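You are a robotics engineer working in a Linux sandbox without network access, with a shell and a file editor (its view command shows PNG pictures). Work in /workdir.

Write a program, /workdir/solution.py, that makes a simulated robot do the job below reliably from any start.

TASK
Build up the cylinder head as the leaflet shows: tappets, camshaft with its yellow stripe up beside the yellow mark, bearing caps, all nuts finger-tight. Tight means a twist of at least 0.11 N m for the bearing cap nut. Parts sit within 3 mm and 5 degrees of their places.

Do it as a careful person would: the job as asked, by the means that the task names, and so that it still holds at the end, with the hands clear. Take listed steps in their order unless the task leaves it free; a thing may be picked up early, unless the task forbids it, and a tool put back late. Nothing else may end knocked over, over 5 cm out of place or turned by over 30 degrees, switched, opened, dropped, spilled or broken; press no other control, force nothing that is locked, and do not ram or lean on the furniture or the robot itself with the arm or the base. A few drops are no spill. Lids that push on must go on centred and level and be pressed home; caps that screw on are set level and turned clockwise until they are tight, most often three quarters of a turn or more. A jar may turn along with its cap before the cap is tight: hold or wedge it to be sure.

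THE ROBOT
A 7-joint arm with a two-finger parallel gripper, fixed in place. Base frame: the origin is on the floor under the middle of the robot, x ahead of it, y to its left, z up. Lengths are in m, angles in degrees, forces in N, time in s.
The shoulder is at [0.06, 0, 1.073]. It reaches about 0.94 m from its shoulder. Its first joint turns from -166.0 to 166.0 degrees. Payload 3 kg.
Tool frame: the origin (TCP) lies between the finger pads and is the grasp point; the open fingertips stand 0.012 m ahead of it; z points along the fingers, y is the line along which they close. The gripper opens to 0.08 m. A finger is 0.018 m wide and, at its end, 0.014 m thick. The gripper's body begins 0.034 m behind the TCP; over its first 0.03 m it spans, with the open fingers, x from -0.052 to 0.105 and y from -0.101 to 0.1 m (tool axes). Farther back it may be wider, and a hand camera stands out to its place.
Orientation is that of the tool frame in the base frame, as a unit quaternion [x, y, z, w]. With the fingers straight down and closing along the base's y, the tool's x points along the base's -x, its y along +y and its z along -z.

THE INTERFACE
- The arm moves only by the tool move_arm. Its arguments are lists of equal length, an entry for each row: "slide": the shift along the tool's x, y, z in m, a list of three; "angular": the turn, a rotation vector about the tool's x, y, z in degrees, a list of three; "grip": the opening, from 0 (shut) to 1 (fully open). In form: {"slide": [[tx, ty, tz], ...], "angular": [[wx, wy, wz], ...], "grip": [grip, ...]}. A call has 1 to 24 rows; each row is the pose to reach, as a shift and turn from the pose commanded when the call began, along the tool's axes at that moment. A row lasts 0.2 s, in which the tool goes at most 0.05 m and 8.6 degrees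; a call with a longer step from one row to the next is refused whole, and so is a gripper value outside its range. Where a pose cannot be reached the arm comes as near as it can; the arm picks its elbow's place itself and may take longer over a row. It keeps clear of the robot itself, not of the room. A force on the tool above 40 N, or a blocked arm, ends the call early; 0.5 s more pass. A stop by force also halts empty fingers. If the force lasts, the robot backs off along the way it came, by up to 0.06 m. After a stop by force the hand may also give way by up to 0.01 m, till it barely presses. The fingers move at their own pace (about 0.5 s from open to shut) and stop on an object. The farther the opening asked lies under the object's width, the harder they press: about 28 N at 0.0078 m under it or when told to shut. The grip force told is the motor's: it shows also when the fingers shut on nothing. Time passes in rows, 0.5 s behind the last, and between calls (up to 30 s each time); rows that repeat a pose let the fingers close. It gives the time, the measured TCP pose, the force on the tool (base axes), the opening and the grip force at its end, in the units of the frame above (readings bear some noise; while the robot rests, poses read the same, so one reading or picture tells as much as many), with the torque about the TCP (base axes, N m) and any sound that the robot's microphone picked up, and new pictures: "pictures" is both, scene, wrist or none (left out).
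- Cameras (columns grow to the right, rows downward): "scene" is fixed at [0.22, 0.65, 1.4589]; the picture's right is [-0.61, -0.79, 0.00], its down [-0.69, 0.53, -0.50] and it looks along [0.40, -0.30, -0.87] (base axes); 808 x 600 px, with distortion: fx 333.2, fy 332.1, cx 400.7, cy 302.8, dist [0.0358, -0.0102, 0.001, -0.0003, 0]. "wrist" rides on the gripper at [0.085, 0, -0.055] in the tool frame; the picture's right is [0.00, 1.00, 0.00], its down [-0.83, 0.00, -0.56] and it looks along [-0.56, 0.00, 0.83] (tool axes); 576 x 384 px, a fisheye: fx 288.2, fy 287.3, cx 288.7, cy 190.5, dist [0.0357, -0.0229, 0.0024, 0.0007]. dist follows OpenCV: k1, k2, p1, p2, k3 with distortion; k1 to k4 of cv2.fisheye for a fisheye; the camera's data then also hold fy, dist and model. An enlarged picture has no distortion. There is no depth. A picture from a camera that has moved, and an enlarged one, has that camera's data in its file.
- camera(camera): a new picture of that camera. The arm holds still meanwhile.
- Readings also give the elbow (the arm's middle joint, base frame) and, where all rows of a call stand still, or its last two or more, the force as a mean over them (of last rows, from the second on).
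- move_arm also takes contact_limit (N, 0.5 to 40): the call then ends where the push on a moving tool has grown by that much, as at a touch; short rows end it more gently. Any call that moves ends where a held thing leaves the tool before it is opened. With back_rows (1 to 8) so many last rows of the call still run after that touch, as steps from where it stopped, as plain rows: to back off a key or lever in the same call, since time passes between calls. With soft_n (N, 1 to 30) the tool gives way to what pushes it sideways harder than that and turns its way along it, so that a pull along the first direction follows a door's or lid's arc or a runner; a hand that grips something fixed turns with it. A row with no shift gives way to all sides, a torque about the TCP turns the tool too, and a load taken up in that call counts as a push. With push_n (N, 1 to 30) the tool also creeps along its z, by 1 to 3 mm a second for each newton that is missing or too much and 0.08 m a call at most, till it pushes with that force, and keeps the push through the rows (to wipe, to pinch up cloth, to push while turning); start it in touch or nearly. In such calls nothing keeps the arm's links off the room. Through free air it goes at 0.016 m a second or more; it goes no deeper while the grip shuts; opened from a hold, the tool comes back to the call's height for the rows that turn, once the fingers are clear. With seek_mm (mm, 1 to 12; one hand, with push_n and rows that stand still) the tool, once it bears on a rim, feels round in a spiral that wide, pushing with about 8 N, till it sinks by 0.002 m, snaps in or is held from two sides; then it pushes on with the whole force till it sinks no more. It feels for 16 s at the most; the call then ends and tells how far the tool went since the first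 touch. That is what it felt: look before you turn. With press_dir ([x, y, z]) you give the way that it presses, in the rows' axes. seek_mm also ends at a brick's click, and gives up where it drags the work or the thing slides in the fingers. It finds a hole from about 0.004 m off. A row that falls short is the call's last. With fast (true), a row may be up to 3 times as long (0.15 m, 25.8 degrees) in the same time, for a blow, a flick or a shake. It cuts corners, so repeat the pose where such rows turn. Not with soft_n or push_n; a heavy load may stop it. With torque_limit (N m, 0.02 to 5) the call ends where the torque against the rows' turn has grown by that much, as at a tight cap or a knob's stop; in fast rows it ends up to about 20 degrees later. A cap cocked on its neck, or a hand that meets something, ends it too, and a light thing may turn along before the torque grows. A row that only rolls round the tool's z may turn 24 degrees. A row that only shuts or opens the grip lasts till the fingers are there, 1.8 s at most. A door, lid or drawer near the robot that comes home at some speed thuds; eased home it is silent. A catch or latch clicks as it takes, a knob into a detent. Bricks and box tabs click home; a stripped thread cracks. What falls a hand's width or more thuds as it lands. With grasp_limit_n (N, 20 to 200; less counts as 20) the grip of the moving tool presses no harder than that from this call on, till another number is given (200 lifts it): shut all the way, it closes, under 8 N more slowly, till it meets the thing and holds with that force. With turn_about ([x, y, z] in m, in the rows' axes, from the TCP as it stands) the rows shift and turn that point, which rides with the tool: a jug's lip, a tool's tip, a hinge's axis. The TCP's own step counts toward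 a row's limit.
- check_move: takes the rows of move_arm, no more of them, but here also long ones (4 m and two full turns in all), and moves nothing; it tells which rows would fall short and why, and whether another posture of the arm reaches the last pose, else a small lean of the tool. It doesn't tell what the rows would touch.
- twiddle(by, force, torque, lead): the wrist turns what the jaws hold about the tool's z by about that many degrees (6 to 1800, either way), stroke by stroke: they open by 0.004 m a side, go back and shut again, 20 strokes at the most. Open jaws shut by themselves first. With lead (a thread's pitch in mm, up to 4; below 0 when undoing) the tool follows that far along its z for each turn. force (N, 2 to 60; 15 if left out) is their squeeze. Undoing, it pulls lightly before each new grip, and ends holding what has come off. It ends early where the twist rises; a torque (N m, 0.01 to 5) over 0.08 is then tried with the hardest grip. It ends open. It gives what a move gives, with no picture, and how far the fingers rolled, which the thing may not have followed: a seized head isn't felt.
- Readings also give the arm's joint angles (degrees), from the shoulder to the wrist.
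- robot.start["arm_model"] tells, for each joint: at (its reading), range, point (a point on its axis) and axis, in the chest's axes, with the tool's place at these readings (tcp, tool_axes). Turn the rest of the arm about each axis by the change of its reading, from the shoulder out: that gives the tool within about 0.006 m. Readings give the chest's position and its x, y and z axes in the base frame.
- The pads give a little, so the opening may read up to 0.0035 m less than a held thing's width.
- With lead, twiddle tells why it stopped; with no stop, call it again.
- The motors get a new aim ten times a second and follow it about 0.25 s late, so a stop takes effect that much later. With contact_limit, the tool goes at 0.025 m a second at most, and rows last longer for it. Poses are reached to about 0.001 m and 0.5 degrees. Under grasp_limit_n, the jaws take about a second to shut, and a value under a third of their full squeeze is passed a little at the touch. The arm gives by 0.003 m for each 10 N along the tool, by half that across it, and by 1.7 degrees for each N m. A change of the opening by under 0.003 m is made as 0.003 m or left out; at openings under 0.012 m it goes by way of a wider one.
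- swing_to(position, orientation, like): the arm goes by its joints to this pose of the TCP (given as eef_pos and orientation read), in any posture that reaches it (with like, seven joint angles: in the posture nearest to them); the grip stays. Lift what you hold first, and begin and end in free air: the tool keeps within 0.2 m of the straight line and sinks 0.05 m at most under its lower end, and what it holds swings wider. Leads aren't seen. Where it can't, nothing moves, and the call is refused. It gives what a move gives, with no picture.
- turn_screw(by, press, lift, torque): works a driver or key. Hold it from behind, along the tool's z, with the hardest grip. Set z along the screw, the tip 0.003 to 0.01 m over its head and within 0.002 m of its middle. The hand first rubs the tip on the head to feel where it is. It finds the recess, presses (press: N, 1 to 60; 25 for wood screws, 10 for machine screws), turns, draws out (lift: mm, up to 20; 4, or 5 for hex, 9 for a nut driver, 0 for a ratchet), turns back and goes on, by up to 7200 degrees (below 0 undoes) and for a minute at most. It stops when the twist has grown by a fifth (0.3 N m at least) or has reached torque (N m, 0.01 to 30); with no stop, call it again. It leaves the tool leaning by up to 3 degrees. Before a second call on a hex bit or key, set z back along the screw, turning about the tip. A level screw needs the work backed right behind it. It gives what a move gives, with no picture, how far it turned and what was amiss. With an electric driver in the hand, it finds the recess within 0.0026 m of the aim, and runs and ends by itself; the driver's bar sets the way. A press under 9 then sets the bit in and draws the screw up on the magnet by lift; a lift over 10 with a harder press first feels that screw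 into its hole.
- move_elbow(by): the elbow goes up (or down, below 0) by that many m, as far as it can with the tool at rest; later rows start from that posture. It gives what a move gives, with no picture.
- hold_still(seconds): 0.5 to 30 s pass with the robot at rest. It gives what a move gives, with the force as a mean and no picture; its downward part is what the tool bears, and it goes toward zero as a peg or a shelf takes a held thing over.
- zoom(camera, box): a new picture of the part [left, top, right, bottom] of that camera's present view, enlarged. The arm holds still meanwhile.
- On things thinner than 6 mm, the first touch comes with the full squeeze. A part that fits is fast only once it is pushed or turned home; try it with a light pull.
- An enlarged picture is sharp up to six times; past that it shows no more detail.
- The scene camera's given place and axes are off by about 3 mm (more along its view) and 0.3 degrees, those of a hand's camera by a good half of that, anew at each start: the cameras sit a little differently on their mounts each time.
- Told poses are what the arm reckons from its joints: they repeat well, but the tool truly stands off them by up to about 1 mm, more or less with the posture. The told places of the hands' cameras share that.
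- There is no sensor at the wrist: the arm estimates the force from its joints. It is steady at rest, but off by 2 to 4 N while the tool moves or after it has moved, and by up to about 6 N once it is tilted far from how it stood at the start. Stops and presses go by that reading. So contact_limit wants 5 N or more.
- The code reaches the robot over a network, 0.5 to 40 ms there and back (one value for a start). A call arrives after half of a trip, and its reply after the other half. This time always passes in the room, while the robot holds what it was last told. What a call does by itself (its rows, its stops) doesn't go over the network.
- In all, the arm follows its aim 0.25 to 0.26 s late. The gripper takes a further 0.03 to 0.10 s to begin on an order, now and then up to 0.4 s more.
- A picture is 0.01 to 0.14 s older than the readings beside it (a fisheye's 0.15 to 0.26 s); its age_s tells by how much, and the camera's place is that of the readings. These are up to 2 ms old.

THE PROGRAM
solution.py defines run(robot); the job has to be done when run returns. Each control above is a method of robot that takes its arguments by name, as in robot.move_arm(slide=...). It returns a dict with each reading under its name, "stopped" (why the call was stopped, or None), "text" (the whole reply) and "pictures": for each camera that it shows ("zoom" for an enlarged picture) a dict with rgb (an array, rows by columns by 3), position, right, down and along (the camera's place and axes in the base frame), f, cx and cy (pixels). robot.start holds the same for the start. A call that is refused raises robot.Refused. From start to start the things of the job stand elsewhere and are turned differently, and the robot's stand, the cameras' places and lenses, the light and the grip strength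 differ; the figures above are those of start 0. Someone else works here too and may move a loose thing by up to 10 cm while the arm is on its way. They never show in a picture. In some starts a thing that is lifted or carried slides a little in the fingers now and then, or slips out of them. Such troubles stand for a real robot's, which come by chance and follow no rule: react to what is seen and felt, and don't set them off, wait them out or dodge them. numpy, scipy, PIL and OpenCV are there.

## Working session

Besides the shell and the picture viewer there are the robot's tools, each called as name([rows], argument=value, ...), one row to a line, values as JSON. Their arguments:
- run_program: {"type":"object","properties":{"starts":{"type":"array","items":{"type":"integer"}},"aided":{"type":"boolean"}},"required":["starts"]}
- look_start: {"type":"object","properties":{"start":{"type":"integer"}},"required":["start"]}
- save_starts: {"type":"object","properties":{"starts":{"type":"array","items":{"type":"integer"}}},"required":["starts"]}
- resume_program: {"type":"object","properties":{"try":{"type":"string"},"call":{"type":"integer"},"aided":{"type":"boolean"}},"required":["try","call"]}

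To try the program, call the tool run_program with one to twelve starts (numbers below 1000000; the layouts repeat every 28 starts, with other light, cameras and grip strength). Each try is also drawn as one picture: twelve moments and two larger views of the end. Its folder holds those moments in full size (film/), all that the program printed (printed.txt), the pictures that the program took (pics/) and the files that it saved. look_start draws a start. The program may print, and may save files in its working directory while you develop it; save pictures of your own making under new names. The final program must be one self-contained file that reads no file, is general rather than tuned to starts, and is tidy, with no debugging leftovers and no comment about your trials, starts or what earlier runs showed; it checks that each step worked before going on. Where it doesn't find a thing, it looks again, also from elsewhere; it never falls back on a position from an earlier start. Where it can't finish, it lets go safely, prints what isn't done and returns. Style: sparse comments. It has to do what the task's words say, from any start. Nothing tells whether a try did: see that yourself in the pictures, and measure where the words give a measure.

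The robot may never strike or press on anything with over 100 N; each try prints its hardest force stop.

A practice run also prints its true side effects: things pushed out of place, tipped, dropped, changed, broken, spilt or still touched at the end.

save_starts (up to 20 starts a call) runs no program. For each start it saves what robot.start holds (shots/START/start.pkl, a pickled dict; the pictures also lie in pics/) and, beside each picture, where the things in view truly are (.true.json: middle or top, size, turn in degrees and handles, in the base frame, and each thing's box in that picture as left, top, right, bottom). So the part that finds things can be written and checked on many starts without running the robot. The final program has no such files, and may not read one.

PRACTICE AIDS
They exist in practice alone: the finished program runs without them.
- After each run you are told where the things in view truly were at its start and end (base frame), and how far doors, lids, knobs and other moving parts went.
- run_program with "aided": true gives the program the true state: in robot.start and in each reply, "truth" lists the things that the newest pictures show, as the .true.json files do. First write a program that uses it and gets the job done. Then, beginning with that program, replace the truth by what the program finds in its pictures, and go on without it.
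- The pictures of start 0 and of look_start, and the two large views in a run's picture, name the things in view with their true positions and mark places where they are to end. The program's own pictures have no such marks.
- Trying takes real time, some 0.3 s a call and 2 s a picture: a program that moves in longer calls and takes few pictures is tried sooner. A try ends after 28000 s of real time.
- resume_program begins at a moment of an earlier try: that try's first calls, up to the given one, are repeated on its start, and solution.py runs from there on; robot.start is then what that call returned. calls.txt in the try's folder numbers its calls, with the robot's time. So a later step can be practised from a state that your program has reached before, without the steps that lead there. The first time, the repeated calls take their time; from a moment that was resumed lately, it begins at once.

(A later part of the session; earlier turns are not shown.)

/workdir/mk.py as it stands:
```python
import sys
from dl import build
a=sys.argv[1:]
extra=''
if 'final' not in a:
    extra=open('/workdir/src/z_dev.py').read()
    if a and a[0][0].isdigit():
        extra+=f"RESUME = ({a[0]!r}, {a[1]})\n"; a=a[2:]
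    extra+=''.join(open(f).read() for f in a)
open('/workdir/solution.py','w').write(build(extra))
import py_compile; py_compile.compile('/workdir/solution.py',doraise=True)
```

run_program(starts=[1018,1019,1020,1021,1022,1023,1024,1025,1026])

```text
start 1018: the program ran to its end; ended at 1306 s after 803 calls; force stops 0; side effects: none; picture: runs/056_start1018/film.png
truly, at the start (base frame, m): large silver tappet middle [0.165, 0.698, 0.757], turned -71.0 degrees; small black tappet middle [0.188, 0.63, 0.757], turned -71.0 degrees; large silver tappet middle [0.252, 0.652, 0.757], turned -71.0 degrees; small black tappet middle [0.229, 0.72, 0.757], turned -71.0 degrees; large silver tappet middle [0.293, 0.742, 0.757], turned -71.0 degrees; small black tappet middle [0.317, 0.674, 0.757], turned -71.0 degrees; camshaft middle [0.414, 0.409, 0.769], turned -41.0 degrees; bearing cap middle [0.785, 0.409, 0.754], turned -42.0 degrees; bearing cap middle [0.824, 0.372, 0.754], turned -47.0 degrees; bearing cap middle [0.863, 0.334, 0.754], turned -43.0 degrees; bearing cap nut middle [0.73, 0.352, 0.749], turned -44.0 degrees; bearing cap nut middle [0.695, 0.317, 0.749], turned -35.0 degrees; bearing cap nut middle [0.768, 0.315, 0.749], turned -27.0 degrees; bearing cap nut middle [0.733, 0.279, 0.749], turned -18.0 degrees; bearing cap nut middle [0.772, 0.241, 0.749], turned -1.0 degrees
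truly, at the end (base frame, m): large silver tappet middle [0.427, 0.609, 0.82], turned -104.0 degrees; small black tappet middle [0.467, 0.568, 0.82], turned -107.0 degrees; large silver tappet middle [0.568, 0.467, 0.82], turned -116.0 degrees; small black tappet middle [0.538, 0.497, 0.82], turned -105.0 degrees; large silver tappet middle [0.497, 0.538, 0.82], turned -91.0 degrees; small black tappet middle [0.609, 0.427, 0.82], turned 72.0 degrees; camshaft middle [0.507, 0.528, 0.848], turned -45.0 degrees; bearing cap middle [0.447, 0.588, 0.858], turned -45.0 degrees; bearing cap middle [0.517, 0.518, 0.858], turned -45.0 degrees; bearing cap middle [0.588, 0.447, 0.858], turned -45.0 degrees; bearing cap nut middle [0.571, 0.43, 0.874], turned -32.0 degrees; bearing cap nut middle [0.464, 0.605, 0.874], turned -92.0 degrees; bearing cap nut middle [0.43, 0.571, 0.874], turned -32.0 degrees; bearing cap nut middle [0.535, 0.535, 0.874], turned 29.0 degrees; bearing cap nut middle [0.605, 0.464, 0.874], turned 30.0 degrees; bearing cap nut middle [0.501, 0.501, 0.874], turned 28.0 degrees
large tappet 2: a large tappet slipped out of the fingers
bearing cap 3: a bearing cap slipped out of the fingers

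start 1019: the program ran to its end; ended at 1127 s after 657 calls; force stops 0; side effects: none; picture: runs/056_start1019/film.png
truly, at the start (base frame, m): large silver tappet middle [0.091, 0.659, 0.757], turned -57.0 degrees; small black tappet middle [0.13, 0.598, 0.757], turned -57.0 degrees; large silver tappet middle [0.187, 0.635, 0.757], turned -57.0 degrees; small black tappet middle [0.148, 0.696, 0.757], turned -57.0 degrees; large silver tappet middle [0.206, 0.732, 0.757], turned -57.0 degrees; small black tappet middle [0.245, 0.672, 0.757], turned -57.0 degrees; camshaft middle [0.249, 0.337, 0.769], turned -46.0 degrees; bearing cap middle [0.582, 0.23, 0.754], turned -26.0 degrees; bearing cap middle [0.63, 0.205, 0.754], turned -31.0 degrees; bearing cap middle [0.678, 0.18, 0.754], turned -27.0 degrees; bearing cap nut middle [0.545, 0.16, 0.749], turned -28.0 degrees; bearing cap nut middle [0.522, 0.116, 0.749], turned -19.0 degrees; bearing cap nut middle [0.593, 0.135, 0.749], turned -11.0 degrees; bearing cap nut middle [0.57, 0.09, 0.749], turned -2.0 degrees; bearing cap nut middle [0.641, 0.109, 0.749], turned 6.0 degrees; bearing cap nut middle [0.617, 0.065, 0.749], turned 15.0 degrees
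truly, at the end (base frame, m): large silver tappet middle [0.285, 0.538, 0.82], turned -101.0 degrees; small black tappet middle [0.326, 0.497, 0.82], turned -104.0 degrees; large silver tappet middle [0.426, 0.397, 0.82], turned 87.0 degrees; large silver tappet middle [0.355, 0.468, 0.82], turned -92.0 degrees; camshaft middle [0.366, 0.457, 0.848], turned -45.0 degrees; bearing cap middle [0.376, 0.447, 0.858], turned -45.0 degrees; bearing cap middle [0.305, 0.518, 0.858], turned -45.0 degrees; bearing cap middle [0.447, 0.376, 0.858], turned -45.0 degrees; bearing cap nut middle [0.289, 0.501, 0.874], turned -21.0 degrees; bearing cap nut middle [0.393, 0.464, 0.874], turned 39.0 degrees; bearing cap nut middle [0.322, 0.535, 0.874], turned 40.0 degrees; bearing cap nut middle [0.359, 0.43, 0.874], turned 38.0 degrees; bearing cap nut middle [0.464, 0.393, 0.874], turned 39.0 degrees; bearing cap nut middle [0.43, 0.359, 0.874], turned 37.0 degrees; tappet tray middle [0.168, 0.665, 0.746], turned -57.0 degrees; camshaft rest middle [0.26, 0.326, 0.754], turned -46.0 degrees

start 1020: the program ran to its end; ended at 1183 s after 698 calls; force stops 0; side effects: none; picture: runs/056_start1020/film.png
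truly, at the start (base frame, m): large silver tappet middle [0.185, 0.671, 0.757], turned -41.0 degrees; small black tappet middle [0.239, 0.624, 0.757], turned -41.0 degrees; large silver tappet middle [0.284, 0.675, 0.757], turned -41.0 degrees; small black tappet middle [0.23, 0.723, 0.757], turned -41.0 degrees; large silver tappet middle [0.275, 0.774, 0.757], turned -41.0 degrees; small black tappet middle [0.329, 0.726, 0.757], turned -41.0 degrees; camshaft middle [0.369, 0.33, 0.769], turned -35.0 degrees; bearing cap middle [0.744, 0.295, 0.754], turned -59.0 degrees; bearing cap middle [0.77, 0.248, 0.754], turned -64.0 degrees; bearing cap middle [0.796, 0.2, 0.754], turned -60.0 degrees; bearing cap nut middle [0.674, 0.256, 0.749], turned -61.0 degrees; bearing cap nut middle [0.63, 0.232, 0.749], turned -52.0 degrees; bearing cap nut middle [0.7, 0.209, 0.749], turned -44.0 degrees; bearing cap nut middle [0.656, 0.185, 0.749], turned -35.0 degrees; bearing cap nut middle [0.726, 0.162, 0.749], turned -27.0 degrees; bearing cap nut middle [0.682, 0.138, 0.749], turned -18.0 degrees
truly, at the end (base frame, m): large silver tappet middle [0.391, 0.573, 0.82], turned -73.0 degrees; small black tappet middle [0.432, 0.533, 0.82], turned -87.0 degrees; large silver tappet middle [0.462, 0.503, 0.82], turned -86.0 degrees; small black tappet middle [0.503, 0.462, 0.82], turned -78.0 degrees; large silver tappet middle [0.532, 0.432, 0.82], turned -124.0 degrees; camshaft middle [0.472, 0.493, 0.848], turned -45.0 degrees; bearing cap middle [0.553, 0.412, 0.858], turned -45.0 degrees; bearing cap middle [0.482, 0.483, 0.858], turned -46.0 degrees; bearing cap middle [0.412, 0.553, 0.858], turned -45.0 degrees; bearing cap nut middle [0.429, 0.57, 0.874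], turned -21.0 degrees; bearing cap nut middle [0.395, 0.536, 0.874], turned -83.0 degrees; bearing cap nut middle [0.57, 0.429, 0.874], turned -22.0 degrees; bearing cap nut middle [0.536, 0.395, 0.874], turned 37.0 degrees; bearing cap nut middle [0.499, 0.499, 0.874], turned -22.0 degrees; bearing cap nut middle [0.465, 0.465, 0.874], turned 37.0 degrees; tappet tray middle [0.257, 0.699, 0.746], turned -41.0 degrees

start 1021: the program ran to its end; ended at 1155 s after 679 calls; force stops 0; side effects: none; picture: runs/056_start1021/film.png
truly, at the start (base frame, m): large silver tappet middle [0.459, 0.561, 0.757], turned -117.0 degrees; small black tappet middle [0.426, 0.497, 0.757], turned -117.0 degrees; large silver tappet middle [0.487, 0.466, 0.757], turned -117.0 degrees; small black tappet middle [0.52, 0.53, 0.757], turned -117.0 degrees; large silver tappet middle [0.58, 0.499, 0.757], turned -117.0 degrees; small black tappet middle [0.547, 0.435, 0.757], turned -117.0 degrees; camshaft middle [0.427, 0.17, 0.769], turned -94.0 degrees; bearing cap middle [0.653, -0.158, 0.754], turned -89.0 degrees; bearing cap middle [0.652, -0.212, 0.754], turned -94.0 degrees; bearing cap middle [0.651, -0.266, 0.754], turned -90.0 degrees; bearing cap nut middle [0.573, -0.156, 0.749], turned -91.0 degrees; bearing cap nut middle [0.523, -0.156, 0.749], turned -82.0 degrees; bearing cap nut middle [0.572, -0.21, 0.749], turned -74.0 degrees; bearing cap nut middle [0.522, -0.21, 0.749], turned -65.0 degrees; bearing cap nut middle [0.572, -0.264, 0.749], turned -57.0 degrees; bearing cap nut middle [0.522, -0.264, 0.749], turned -48.0 degrees
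truly, at the end (base frame, m): large silver tappet middle [0.582, 0.179, 0.82], turned -159.0 degrees; small black tappet middle [0.582, 0.221, 0.82], turned -167.0 degrees; large silver tappet middle [0.582, 0.279, 0.82], turned -157.0 degrees; large silver tappet middle [0.582, 0.079, 0.82], turned -159.0 degrees; small black tappet middle [0.582, 0.121, 0.82], turned -158.0 degrees; camshaft middle [0.582, 0.165, 0.848], turned -90.0 degrees; bearing cap middle [0.582, 0.15, 0.858], turned -90.0 degrees; bearing cap middle [0.582, 0.25, 0.858], turned -90.0 degrees; bearing cap middle [0.582, 0.05, 0.858], turned -90.0 degrees; bearing cap nut middle [0.558, 0.25, 0.874], turned -74.0 degrees; bearing cap nut middle [0.606, 0.15, 0.874], turned -133.0 degrees; bearing cap nut middle [0.558, 0.05, 0.874], turned -74.0 degrees; bearing cap nut middle [0.606, 0.25, 0.874], turned -13.0 degrees; bearing cap nut middle [0.606, 0.05, 0.874], turned -73.0 degrees; bearing cap nut middle [0.558, 0.15, 0.874], turned -13.0 degrees; cylinder head leaflet middle [0.83, 0.171, 0.873], turned -88.0 degrees

start 1022: the program ran to its end; ended at 1208 s after 722 calls; force stops 0; side effects: none; picture: runs/056_start1022/film.png
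truly, at the start (base frame, m): large silver tappet middle [0.181, 0.702, 0.757], turned -31.0 degrees; small black tappet middle [0.242, 0.664, 0.757], turned -31.0 degrees; large silver tappet middle [0.277, 0.723, 0.757], turned -31.0 degrees; small black tappet middle [0.216, 0.76, 0.757], turned -31.0 degrees; large silver tappet middle [0.251, 0.818, 0.757], turned -31.0 degrees; small black tappet middle [0.313, 0.781, 0.757], turned -31.0 degrees; camshaft middle [0.298, 0.424, 0.769], turned -44.0 degrees; bearing cap middle [0.657, 0.444, 0.754], turned -27.0 degrees; bearing cap middle [0.704, 0.418, 0.754], turned -32.0 degrees; bearing cap middle [0.751, 0.391, 0.754], turned -28.0 degrees; bearing cap nut middle [0.618, 0.374, 0.749], turned -29.0 degrees; bearing cap nut middle [0.593, 0.33, 0.749], turned -20.0 degrees; bearing cap nut middle [0.665, 0.348, 0.749], turned -12.0 degrees; bearing cap nut middle [0.641, 0.304, 0.749], turned -3.0 degrees; bearing cap nut middle [0.712, 0.322, 0.749], turned 5.0 degrees; bearing cap nut middle [0.688, 0.278, 0.749], turned 14.0 degrees
truly, at the end (base frame, m): large silver tappet middle [0.356, 0.609, 0.82], turned -76.0 degrees; small black tappet middle [0.467, 0.497, 0.82], turned 114.0 degrees; large silver tappet middle [0.426, 0.538, 0.82], turned -166.0 degrees; small black tappet middle [0.397, 0.568, 0.82], turned -65.0 degrees; large silver tappet middle [0.497, 0.467, 0.82], turned -63.0 degrees; small black tappet middle [0.538, 0.426, 0.82], turned -59.0 degrees; camshaft middle [0.436, 0.528, 0.848], turned -45.0 degrees; bearing cap middle [0.518, 0.447, 0.858], turned -45.0 degrees; bearing cap middle [0.447, 0.518, 0.858], turned -45.0 degrees; bearing cap middle [0.377, 0.588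, 0.858], turned -45.0 degrees; bearing cap nut middle [0.535, 0.464, 0.874], turned -28.0 degrees; bearing cap nut middle [0.501, 0.43, 0.874], turned -28.0 degrees; bearing cap nut middle [0.359, 0.571, 0.874], turned -29.0 degrees; bearing cap nut middle [0.464, 0.535, 0.874], turned 32.0 degrees; bearing cap nut middle [0.393, 0.605, 0.874], turned 32.0 degrees; bearing cap nut middle [0.43, 0.501, 0.874], turned 32.0 degrees

start 1023: the program ran to its end; ended at 1134 s after 659 calls; force stops 0; side effects: none; picture: runs/056_start1023/film.png
truly, at the start (base frame, m): large silver tappet middle [0.127, 0.662, 0.757], turned -30.0 degrees; small black tappet middle [0.189, 0.626, 0.757], turned -30.0 degrees; large silver tappet middle [0.223, 0.684, 0.757], turned -30.0 degrees; small black tappet middle [0.161, 0.721, 0.757], turned -30.0 degrees; large silver tappet middle [0.195, 0.779, 0.757], turned -30.0 degrees; small black tappet middle [0.257, 0.743, 0.757], turned -30.0 degrees; camshaft middle [0.328, 0.391, 0.769], turned -35.0 degrees; bearing cap middle [0.692, 0.268, 0.754], turned -18.0 degrees; bearing cap middle [0.742, 0.249, 0.754], turned -23.0 degrees; bearing cap middle [0.793, 0.23, 0.754], turned -19.0 degrees; bearing cap nut middle [0.664, 0.193, 0.749], turned -20.0 degrees; bearing cap nut middle [0.646, 0.146, 0.749], turned -11.0 degrees; bearing cap nut middle [0.714, 0.174, 0.749], turned -3.0 degrees; bearing cap nut middle [0.697, 0.127, 0.749], turned 6.0 degrees; bearing cap nut middle [0.765, 0.155, 0.749], turned 14.0 degrees; bearing cap nut middle [0.747, 0.108, 0.749], turned 23.0 degrees
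truly, at the end (base frame, m): large silver tappet middle [0.391, 0.574, 0.82], turned -75.0 degrees; small black tappet middle [0.432, 0.533, 0.82], turned -65.0 degrees; large silver tappet middle [0.462, 0.503, 0.82], turned -73.0 degrees; small black tappet middle [0.503, 0.462, 0.82], turned -65.0 degrees; large silver tappet middle [0.532, 0.432, 0.82], turned -72.0 degrees; small black tappet middle [0.574, 0.391, 0.82], turned -65.0 degrees; camshaft middle [0.472, 0.493, 0.848], turned -45.0 degrees; bearing cap middle [0.482, 0.482, 0.858], turned -45.0 degrees; bearing cap middle [0.411, 0.553, 0.858], turned -45.0 degrees; bearing cap middle [0.553, 0.412, 0.858], turned -45.0 degrees; bearing cap nut middle [0.395, 0.536, 0.874], turned -24.0 degrees; bearing cap nut middle [0.499, 0.499, 0.874], turned 37.0 degrees; bearing cap nut middle [0.536, 0.395, 0.874], turned 37.0 degrees; bearing cap nut middle [0.465, 0.465, 0.874], turned 36.0 degrees; bearing cap nut middle [0.429, 0.57, 0.874], turned 37.0 degrees; bearing cap nut middle [0.57, 0.429, 0.874], turned 37.0 degrees

start 1024: the program ran to its end; ended at 1219 s after 745 calls; force stops 0; side effects: none; picture: runs/056_start1024/film.png
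truly, at the start (base frame, m): large silver tappet middle [0.063, 0.772, 0.757], turned -56.0 degrees; small black tappet middle [0.104, 0.713, 0.757], turned -56.0 degrees; large silver tappet middle [0.16, 0.751, 0.757], turned -56.0 degrees; small black tappet middle [0.119, 0.811, 0.757], turned -56.0 degrees; large silver tappet middle [0.176, 0.849, 0.757], turned -56.0 degrees; small black tappet middle [0.216, 0.79, 0.757], turned -56.0 degrees; camshaft middle [0.301, 0.454, 0.769], turned -52.0 degrees; bearing cap middle [0.698, 0.405, 0.754], turned -60.0 degrees; bearing cap middle [0.724, 0.358, 0.754], turned -65.0 degrees; bearing cap middle [0.75, 0.31, 0.754], turned -61.0 degrees; bearing cap nut middle [0.628, 0.368, 0.749], turned -62.0 degrees; bearing cap nut middle [0.584, 0.344, 0.749], turned -53.0 degrees; bearing cap nut middle [0.654, 0.32, 0.749], turned -45.0 degrees; bearing cap nut middle [0.61, 0.296, 0.749], turned -36.0 degrees; bearing cap nut middle [0.679, 0.272, 0.749], turned -28.0 degrees; bearing cap nut middle [0.635, 0.249, 0.749], turned -19.0 degrees
truly, at the end (base frame, m): large silver tappet middle [0.426, 0.609, 0.82], turned -98.0 degrees; small black tappet middle [0.396, 0.638, 0.82], turned -100.0 degrees; large silver tappet middle [0.356, 0.68, 0.82], turned -89.0 degrees; large silver tappet middle [0.497, 0.538, 0.82], turned -53.0 degrees; camshaft middle [0.436, 0.599, 0.848], turned -45.0 degrees; bearing cap middle [0.447, 0.588, 0.858], turned -45.0 degrees; bearing cap middle [0.376, 0.659, 0.858], turned -45.0 degrees; bearing cap middle [0.518, 0.518, 0.858], turned -45.0 degrees; bearing cap nut middle [0.393, 0.676, 0.874], turned -82.0 degrees; bearing cap nut middle [0.43, 0.571, 0.874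], turned -82.0 degrees; bearing cap nut middle [0.535, 0.535, 0.874], turned -22.0 degrees; bearing cap nut middle [0.501, 0.501, 0.874], turned 38.0 degrees; bearing cap nut middle [0.359, 0.642, 0.874], turned -23.0 degrees; bearing cap nut middle [0.464, 0.605, 0.874], turned 39.0 degrees; cylinder head leaflet middle [0.592, 0.788, 0.873], turned -55.0 degrees; camshaft rest middle [0.31, 0.441, 0.754], turned -52.0 degrees

start 1025: the program ran to its end; ended at 1265 s after 704 calls; force stops 0; side effects: none; picture: runs/056_start1025/film.png
truly, at the start (base frame, m): large silver tappet middle [0.05, 0.722, 0.757], turned -34.0 degrees; small black tappet middle [0.109, 0.682, 0.757], turned -34.0 degrees; large silver tappet middle [0.147, 0.739, 0.757], turned -34.0 degrees; small black tappet middle [0.087, 0.779, 0.757], turned -34.0 degrees; large silver tappet middle [0.125, 0.835, 0.757], turned -34.0 degrees; small black tappet middle [0.185, 0.795, 0.757], turned -34.0 degrees; camshaft middle [0.237, 0.438, 0.769], turned -49.0 degrees; bearing cap middle [0.521, 0.345, 0.754], turned -37.0 degrees; bearing cap middle [0.563, 0.311, 0.754], turned -42.0 degrees; bearing cap middle [0.605, 0.277, 0.754], turned -38.0 degrees; bearing cap nut middle [0.471, 0.283, 0.749], turned -39.0 degrees; bearing cap nut middle [0.44, 0.244, 0.749], turned -30.0 degrees; bearing cap nut middle [0.513, 0.249, 0.749], turned -22.0 degrees; bearing cap nut middle [0.482, 0.21, 0.749], turned -13.0 degrees; bearing cap nut middle [0.555, 0.215, 0.749], turned -5.0 degrees; bearing cap nut middle [0.524, 0.176, 0.749], turned 4.0 degrees
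truly, at the end (base frame, m): large silver tappet middle [0.32, 0.644, 0.82], turned -81.0 degrees; small black tappet middle [0.361, 0.603, 0.82], turned -79.0 degrees; large silver tappet middle [0.391, 0.573, 0.82], turned -78.0 degrees; small black tappet middle [0.432, 0.533, 0.82], turned -78.0 degrees; large silver tappet middle [0.462, 0.503, 0.82], turned -77.0 degrees; small black tappet middle [0.503, 0.461, 0.82], turned -71.0 degrees; camshaft middle [0.401, 0.563, 0.848], turned -45.0 degrees; bearing cap middle [0.482, 0.482, 0.858], turned -45.0 degrees; bearing cap middle [0.412, 0.553, 0.858], turned -45.0 degrees; bearing cap middle [0.341, 0.624, 0.858], turned -45.0 degrees; bearing cap nut middle [0.358, 0.641, 0.874], turned -28.0 degrees; bearing cap nut middle [0.324, 0.607, 0.874], turned 33.0 degrees; bearing cap nut middle [0.499, 0.499, 0.874], turned 33.0 degrees; bearing cap nut middle [0.429, 0.57, 0.874], turned 31.0 degrees; bearing cap nut middle [0.465, 0.465, 0.874], turned -29.0 degrees; bearing cap nut middle [0.395, 0.536, 0.874], turned 30.0 degrees
nut 3: the fingers met something above a nut

start 1026: the program ran to its end; ended at 1274 s after 772 calls; force stops 0; side effects: none; picture: runs/056_start1026/film.png
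truly, at the start (base frame, m): large silver tappet middle [0.129, 0.695, 0.757], turned -43.0 degrees; small black tappet middle [0.182, 0.646, 0.757], turned -43.0 degrees; large silver tappet middle [0.228, 0.696, 0.757], turned -43.0 degrees; small black tappet middle [0.175, 0.745, 0.757], turned -43.0 degrees; large silver tappet middle [0.221, 0.795, 0.757], turned -43.0 degrees; small black tappet middle [0.274, 0.746, 0.757], turned -43.0 degrees; camshaft middle [0.263, 0.382, 0.769], turned -45.0 degrees; bearing cap middle [0.644, 0.422, 0.754], turned -35.0 degrees; bearing cap middle [0.687, 0.389, 0.754], turned -40.0 degrees; bearing cap middle [0.73, 0.356, 0.754], turned -36.0 degrees; bearing cap nut middle [0.596, 0.359, 0.749], turned -37.0 degrees; bearing cap nut middle [0.565, 0.319, 0.749], turned -28.0 degrees; bearing cap nut middle [0.638, 0.326, 0.749], turned -20.0 degrees; bearing cap nut middle [0.608, 0.286, 0.749], turned -11.0 degrees; bearing cap nut middle [0.681, 0.293, 0.749], turned -3.0 degrees; bearing cap nut middle [0.651, 0.253, 0.749], turned 6.0 degrees
truly, at the end (base frame, m): large silver tappet middle [0.285, 0.609, 0.82], turned -108.0 degrees; large silver tappet middle [0.426, 0.467, 0.82], turned -50.0 degrees; small black tappet middle [0.326, 0.568, 0.82], turned -78.0 degrees; large silver tappet middle [0.355, 0.538, 0.82], turned -73.0 degrees; small black tappet middle [0.397, 0.497, 0.82], turned -158.0 degrees; camshaft middle [0.366, 0.528, 0.848], turned -45.0 degrees; bearing cap middle [0.376, 0.518, 0.858], turned -45.0 degrees; bearing cap middle [0.305, 0.588, 0.858], turned -46.0 degrees; bearing cap middle [0.447, 0.447, 0.858], turned -45.0 degrees; bearing cap nut middle [0.289, 0.571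, 0.874], turned -27.0 degrees; bearing cap nut middle [0.393, 0.535, 0.874], turned -85.0 degrees; bearing cap nut middle [0.43, 0.43, 0.874], turned -25.0 degrees; bearing cap nut middle [0.322, 0.605, 0.874], turned 35.0 degrees; bearing cap nut middle [0.464, 0.464, 0.874], turned 35.0 degrees; bearing cap nut middle [0.359, 0.501, 0.874], turned 35.0 degrees; tappet tray middle [0.202, 0.72, 0.746], turned -43.0 degrees
large tappet 1: the fingers met something above a large tappet
large tappet 3: the fingers met something above a large tappet
```

```bash
cd /workdir && sed -n 28,75p runs/056_start1026/calls.txt | tr '\n' ';'; echo; ls runs/056_start1026/pics | grep png | sort -n | sed -n 12,40p | tr '\n' ' '; python3 mk.py
```

```text
28 53.1 s move_arm;29 54.2 s move_arm;30 63.0 s move_arm;31 63.0 s zoom;32 75.0 s move_arm;33 75.0 s zoom;34 85.4 s move_arm;35 85.4 s zoom;36 86.7 s move_arm;37 88.3 s move_arm;38 89.2 s move_arm;39 93.2 s move_arm;40 93.2 s zoom;41 99.1 s move_arm;42 99.1 s zoom;43 100.4 s move_arm;44 102.5 s move_arm;45 103.8 s move_arm;46 105.4 s move_arm;47 109.3 s move_arm;48 109.3 s zoom;49 110.5 s move_arm;50 112.7 s move_arm;51 113.8 s move_arm;52 115.1 s move_arm;53 115.1 s zoom;54 120.6 s move_arm;55 120.6 s zoom;56 121.9 s move_arm;57 124.0 s move_arm;58 125.4 s move_arm;59 126.9 s move_arm;60 130.6 s move_arm;61 130.7 s zoom;62 131.9 s move_arm;63 133.8 s move_arm;64 135.1 s move_arm;65 136.5 s move_arm;66 141.3 s move_arm;67 141.3 s zoom;68 142.6 s move_arm;69 144.7 s move_arm;70 146.1 s move_arm;71 147.6 s move_arm;72 151.9 s move_arm;73 151.9 s zoom;74 153.1 s move_arm;75 155.3 s move_arm;
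026_zoom.png 029_zoom.png 031_zoom.png 039_zoom.png 042_zoom.png 045_zoom.png 051_zoom.png 054_zoom.png 061_zoom.png 067_zoom.png 070_zoom.png 077_zoom.png 084_zoom.png 091_zoom.png 096_zoom.png 099_zoom.png 106_zoom.png 112_zoom.png 115_zoom.png 117_zoom.png 124_zoom.png 131_zoom.png 136_zoom.png 139_wrist.png 141_wrist.png 143_wrist.png 145_wrist.png 148_wrist.png 150_wrist.png 
```

run_program(starts=[1025,1026], aided=true)

```text
start 1025: the program ran to its end; ended at 1205 s after 714 calls; force stops 0; side effects: none; picture: runs/057_start1025/film.png
truly, at the start (base frame, m): large silver tappet middle [0.05, 0.722, 0.757], turned -34.0 degrees; small black tappet middle [0.109, 0.682, 0.757], turned -34.0 degrees; large silver tappet middle [0.147, 0.739, 0.757], turned -34.0 degrees; small black tappet middle [0.087, 0.779, 0.757], turned -34.0 degrees; large silver tappet middle [0.125, 0.835, 0.757], turned -34.0 degrees; small black tappet middle [0.185, 0.795, 0.757], turned -34.0 degrees; camshaft middle [0.237, 0.438, 0.769], turned -49.0 degrees; bearing cap middle [0.521, 0.345, 0.754], turned -37.0 degrees; bearing cap middle [0.563, 0.311, 0.754], turned -42.0 degrees; bearing cap middle [0.605, 0.277, 0.754], turned -38.0 degrees; bearing cap nut middle [0.471, 0.283, 0.749], turned -39.0 degrees; bearing cap nut middle [0.44, 0.244, 0.749], turned -30.0 degrees; bearing cap nut middle [0.513, 0.249, 0.749], turned -22.0 degrees; bearing cap nut middle [0.482, 0.21, 0.749], turned -13.0 degrees; bearing cap nut middle [0.555, 0.215, 0.749], turned -5.0 degrees; bearing cap nut middle [0.524, 0.176, 0.749], turned 4.0 degrees
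truly, at the end (base frame, m): large silver tappet middle [0.321, 0.644, 0.82], turned -79.0 degrees; small black tappet middle [0.361, 0.603, 0.82], turned -80.0 degrees; large silver tappet middle [0.391, 0.573, 0.82], turned -77.0 degrees; small black tappet middle [0.432, 0.533, 0.82], turned -78.0 degrees; large silver tappet middle [0.462, 0.503, 0.82], turned -74.0 degrees; small black tappet middle [0.503, 0.462, 0.82], turned -71.0 degrees; camshaft middle [0.401, 0.563, 0.848], turned -45.0 degrees; bearing cap middle [0.482, 0.482, 0.858], turned -45.0 degrees; bearing cap middle [0.412, 0.553, 0.858], turned -45.0 degrees; bearing cap middle [0.34, 0.623, 0.858], turned -45.0 degrees; bearing cap nut middle [0.465, 0.465, 0.874], turned -29.0 degrees; bearing cap nut middle [0.358, 0.641, 0.874], turned -88.0 degrees; bearing cap nut middle [0.324, 0.607, 0.874], turned -29.0 degrees; bearing cap nut middle [0.429, 0.57, 0.874], turned 33.0 degrees; bearing cap nut middle [0.499, 0.499, 0.874], turned 32.0 degrees; bearing cap nut middle [0.395, 0.536, 0.874], turned 31.0 degrees
real 1011 cpu 39 loose 0 fitted 16

start 1026: the program ran to its end; ended at 1171 s after 699 calls; force stops 0; side effects: none; picture: runs/057_start1026/film.png
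truly, at the start (base frame, m): large silver tappet middle [0.129, 0.695, 0.757], turned -43.0 degrees; small black tappet middle [0.182, 0.646, 0.757], turned -43.0 degrees; large silver tappet middle [0.228, 0.696, 0.757], turned -43.0 degrees; small black tappet middle [0.175, 0.745, 0.757], turned -43.0 degrees; large silver tappet middle [0.221, 0.795, 0.757], turned -43.0 degrees; small black tappet middle [0.274, 0.746, 0.757], turned -43.0 degrees; camshaft middle [0.263, 0.382, 0.769], turned -45.0 degrees; bearing cap middle [0.644, 0.422, 0.754], turned -35.0 degrees; bearing cap middle [0.687, 0.389, 0.754], turned -40.0 degrees; bearing cap middle [0.73, 0.356, 0.754], turned -36.0 degrees; bearing cap nut middle [0.596, 0.359, 0.749], turned -37.0 degrees; bearing cap nut middle [0.565, 0.319, 0.749], turned -28.0 degrees; bearing cap nut middle [0.638, 0.326, 0.749], turned -20.0 degrees; bearing cap nut middle [0.608, 0.286, 0.749], turned -11.0 degrees; bearing cap nut middle [0.681, 0.293, 0.749], turned -3.0 degrees; bearing cap nut middle [0.651, 0.253, 0.749], turned 6.0 degrees
truly, at the end (base frame, m): large silver tappet middle [0.285, 0.609, 0.82], turned -77.0 degrees; large silver tappet middle [0.427, 0.467, 0.82], turned -84.0 degrees; small black tappet middle [0.326, 0.568, 0.82], turned -78.0 degrees; large silver tappet middle [0.356, 0.538, 0.82], turned -73.0 degrees; small black tappet middle [0.397, 0.497, 0.82], turned -157.0 degrees; camshaft middle [0.366, 0.528, 0.848], turned -45.0 degrees; bearing cap middle [0.376, 0.518, 0.858], turned -45.0 degrees; bearing cap middle [0.305, 0.588, 0.858], turned -45.0 degrees; bearing cap middle [0.447, 0.447, 0.858], turned -45.0 degrees; bearing cap nut middle [0.289, 0.571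, 0.874], turned -26.0 degrees; bearing cap nut middle [0.393, 0.535, 0.874], turned -85.0 degrees; bearing cap nut middle [0.43, 0.43, 0.874], turned -25.0 degrees; bearing cap nut middle [0.322, 0.605, 0.874], turned 36.0 degrees; bearing cap nut middle [0.464, 0.464, 0.874], turned 36.0 degrees; bearing cap nut middle [0.359, 0.501, 0.874], turned 35.0 degrees; tappet tray middle [0.202, 0.72, 0.746], turned -43.0 degrees
real 981 cpu 39 loose 0 fitted 16
```

```bash
cd /workdir && python3 sh.py 056_start1026 33 35 40 42 2>&1 | tail -2; sed -n '/STEP 0/,/STEP 1/p' runs/057_start1026/log.txt | grep -v "fit " | cut -c1-200 | head -12; cat sh.py
```

```text
[33 73s] STEP 0 large tappet 1 ['large tappet', -129] call 33
[34 83s]   mv 24  [0.1306, 0.6945, 0.8162] F [1.3, -1.0, 0.3] Mz -0.11 w 0.049 0.1 j [66, 48, 22, 90, -22, 47, -74] elb 1.23  
[35 83s]    zoom
[35 83s] GRASP large tappet [130.0, 694.0, 757.0] lies 0 final True tilt 0 askew 0 shift 0.0 w 33.0 room 16.1 err [0.6, -0.6, -0.5] yaw 3.0 true tilt 0
[36 84s]   mv 3  [0.1296, 0.6952, 0.7971] F [2.1, -2.4, 0.2] Mz 0.01 w 0.049 0.1 j [67, 50, 21, 89, -22, 46, -73] elb 1.22  
[37 87s]   mv 8 {'contact_limit': 6.0} [0.1304, 0.695, 0.7709] F [1.1, -1.0, 0.9] Mz -0.17 w 0.049 0.1 j [67, 52, 20, 88, -23, 43, -73] elb 1.2  
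[38 88s]   mv 3  [0.1304, 0.695, 0.7709] F [1.3, -1.0, 0.5] Mz -0.17 w 0.0317 29.7 j [67, 52, 20, 88, -23, 43, -73] elb 1.2  
[39 89s]   mv 5  [0.1299, 0.6946, 0.8015] F [2.4, -0.1, 0.0] Mz -0.36 w 0.0317 30.0 j [66, 49, 21, 90, -23, 45, -73] elb 1.22  
[40 93s]   mv 13  [0.2859, 0.6076, 0.8647] F [0.2, -1.3, 0.8] Mz -0.07 w 0.0317 29.9 j [54, 33, 17, 105, -13, 43, -58] elb 1.29  
[41 93s]    zoom
[42 94s]   mv 3  [0.2849, 0.6079, 0.855] F [0.7, -2.3, 0.4] Mz -0.2 w 0.0317 29.9 j [54, 34, 16, 105, -14, 42, -57] elb 1.29  
[43 96s]   mv 8 {'contact_limit': 10} [0.2855, 0.6077, 0.8426] F [2.5, -0.5, -0.2] Mz -0.17 w 0.0317 30.2 j [55, 36, 16, 105, -14, 41, -56] elb 1.28  
import sys
from dl import *
run=glob.glob(f'/workdir/runs/{sys.argv[1]}*')[0].split('/')[-1]
cs=[int(x) for x in sys.argv[2:]]
show(run,cs,min(len(cs),4),None if len(cs)<3 else 384)
```

View /workdir/v/a.png

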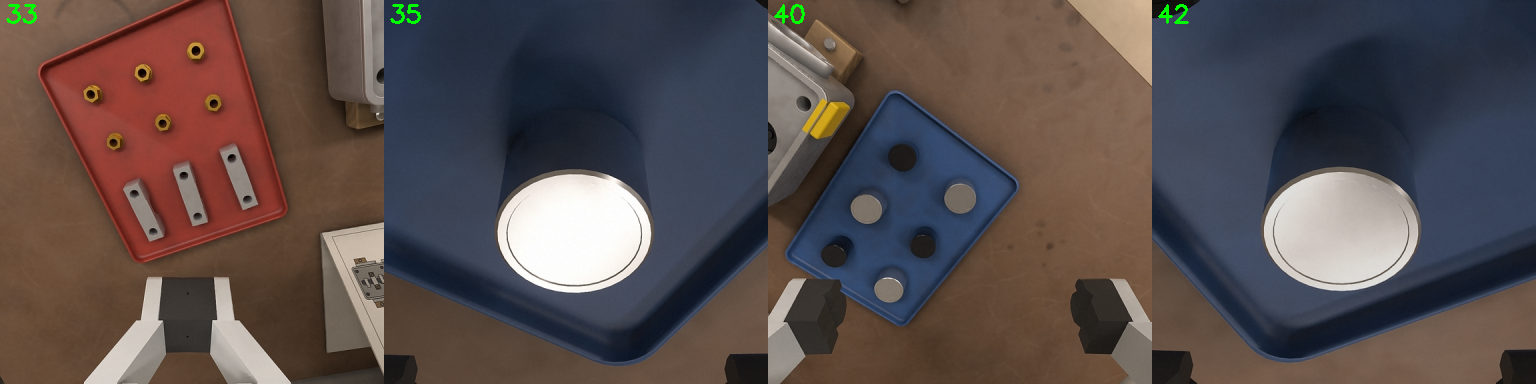

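```bash
cd /workdir && python3 mk.py final && cmp solution.py final_v6.py && echo same && tail -22 solution.py
```

```text
same
            if arm.opening < arm.width + 0.004:
                arm.release(min(0.08, arm.width + 0.012))
            arm.follow(arm.leg(arm.aim, arm.aim.raised(max(0, self.bench.level + 0.25 - arm.aim.p[2]))))

    def run(self):
        steps = [('finding the head', self.bench.find_head), ('finding the parts', self.bench.survey)]
        steps += [(f'{kind.name} {i}', self.fit_tappet, kind, x) for kind in TAPPETS for i, x in enumerate(BORES[kind.name], 1)]
        steps += [('camshaft', self.fit_shaft)]
        steps += [(f'bearing cap {i}', self.fit_cap, x) for i, x in enumerate(SADDLES, 1)]
        steps += [(f'nut {i}', self.fit_nut, stud) for i, stud in enumerate(STUDS, 1)]
        steps += [('going round the nuts', self.retighten)]
        try:
            while steps:
                self.insist(*steps[0])
                steps.pop(0)
        except Exception as trouble:
            print(f'Stopped: {trouble}. Not done: {", ".join(step[0] for step in steps)}.')
        self.withdraw()


def run(robot):
    Job(robot).run()
```

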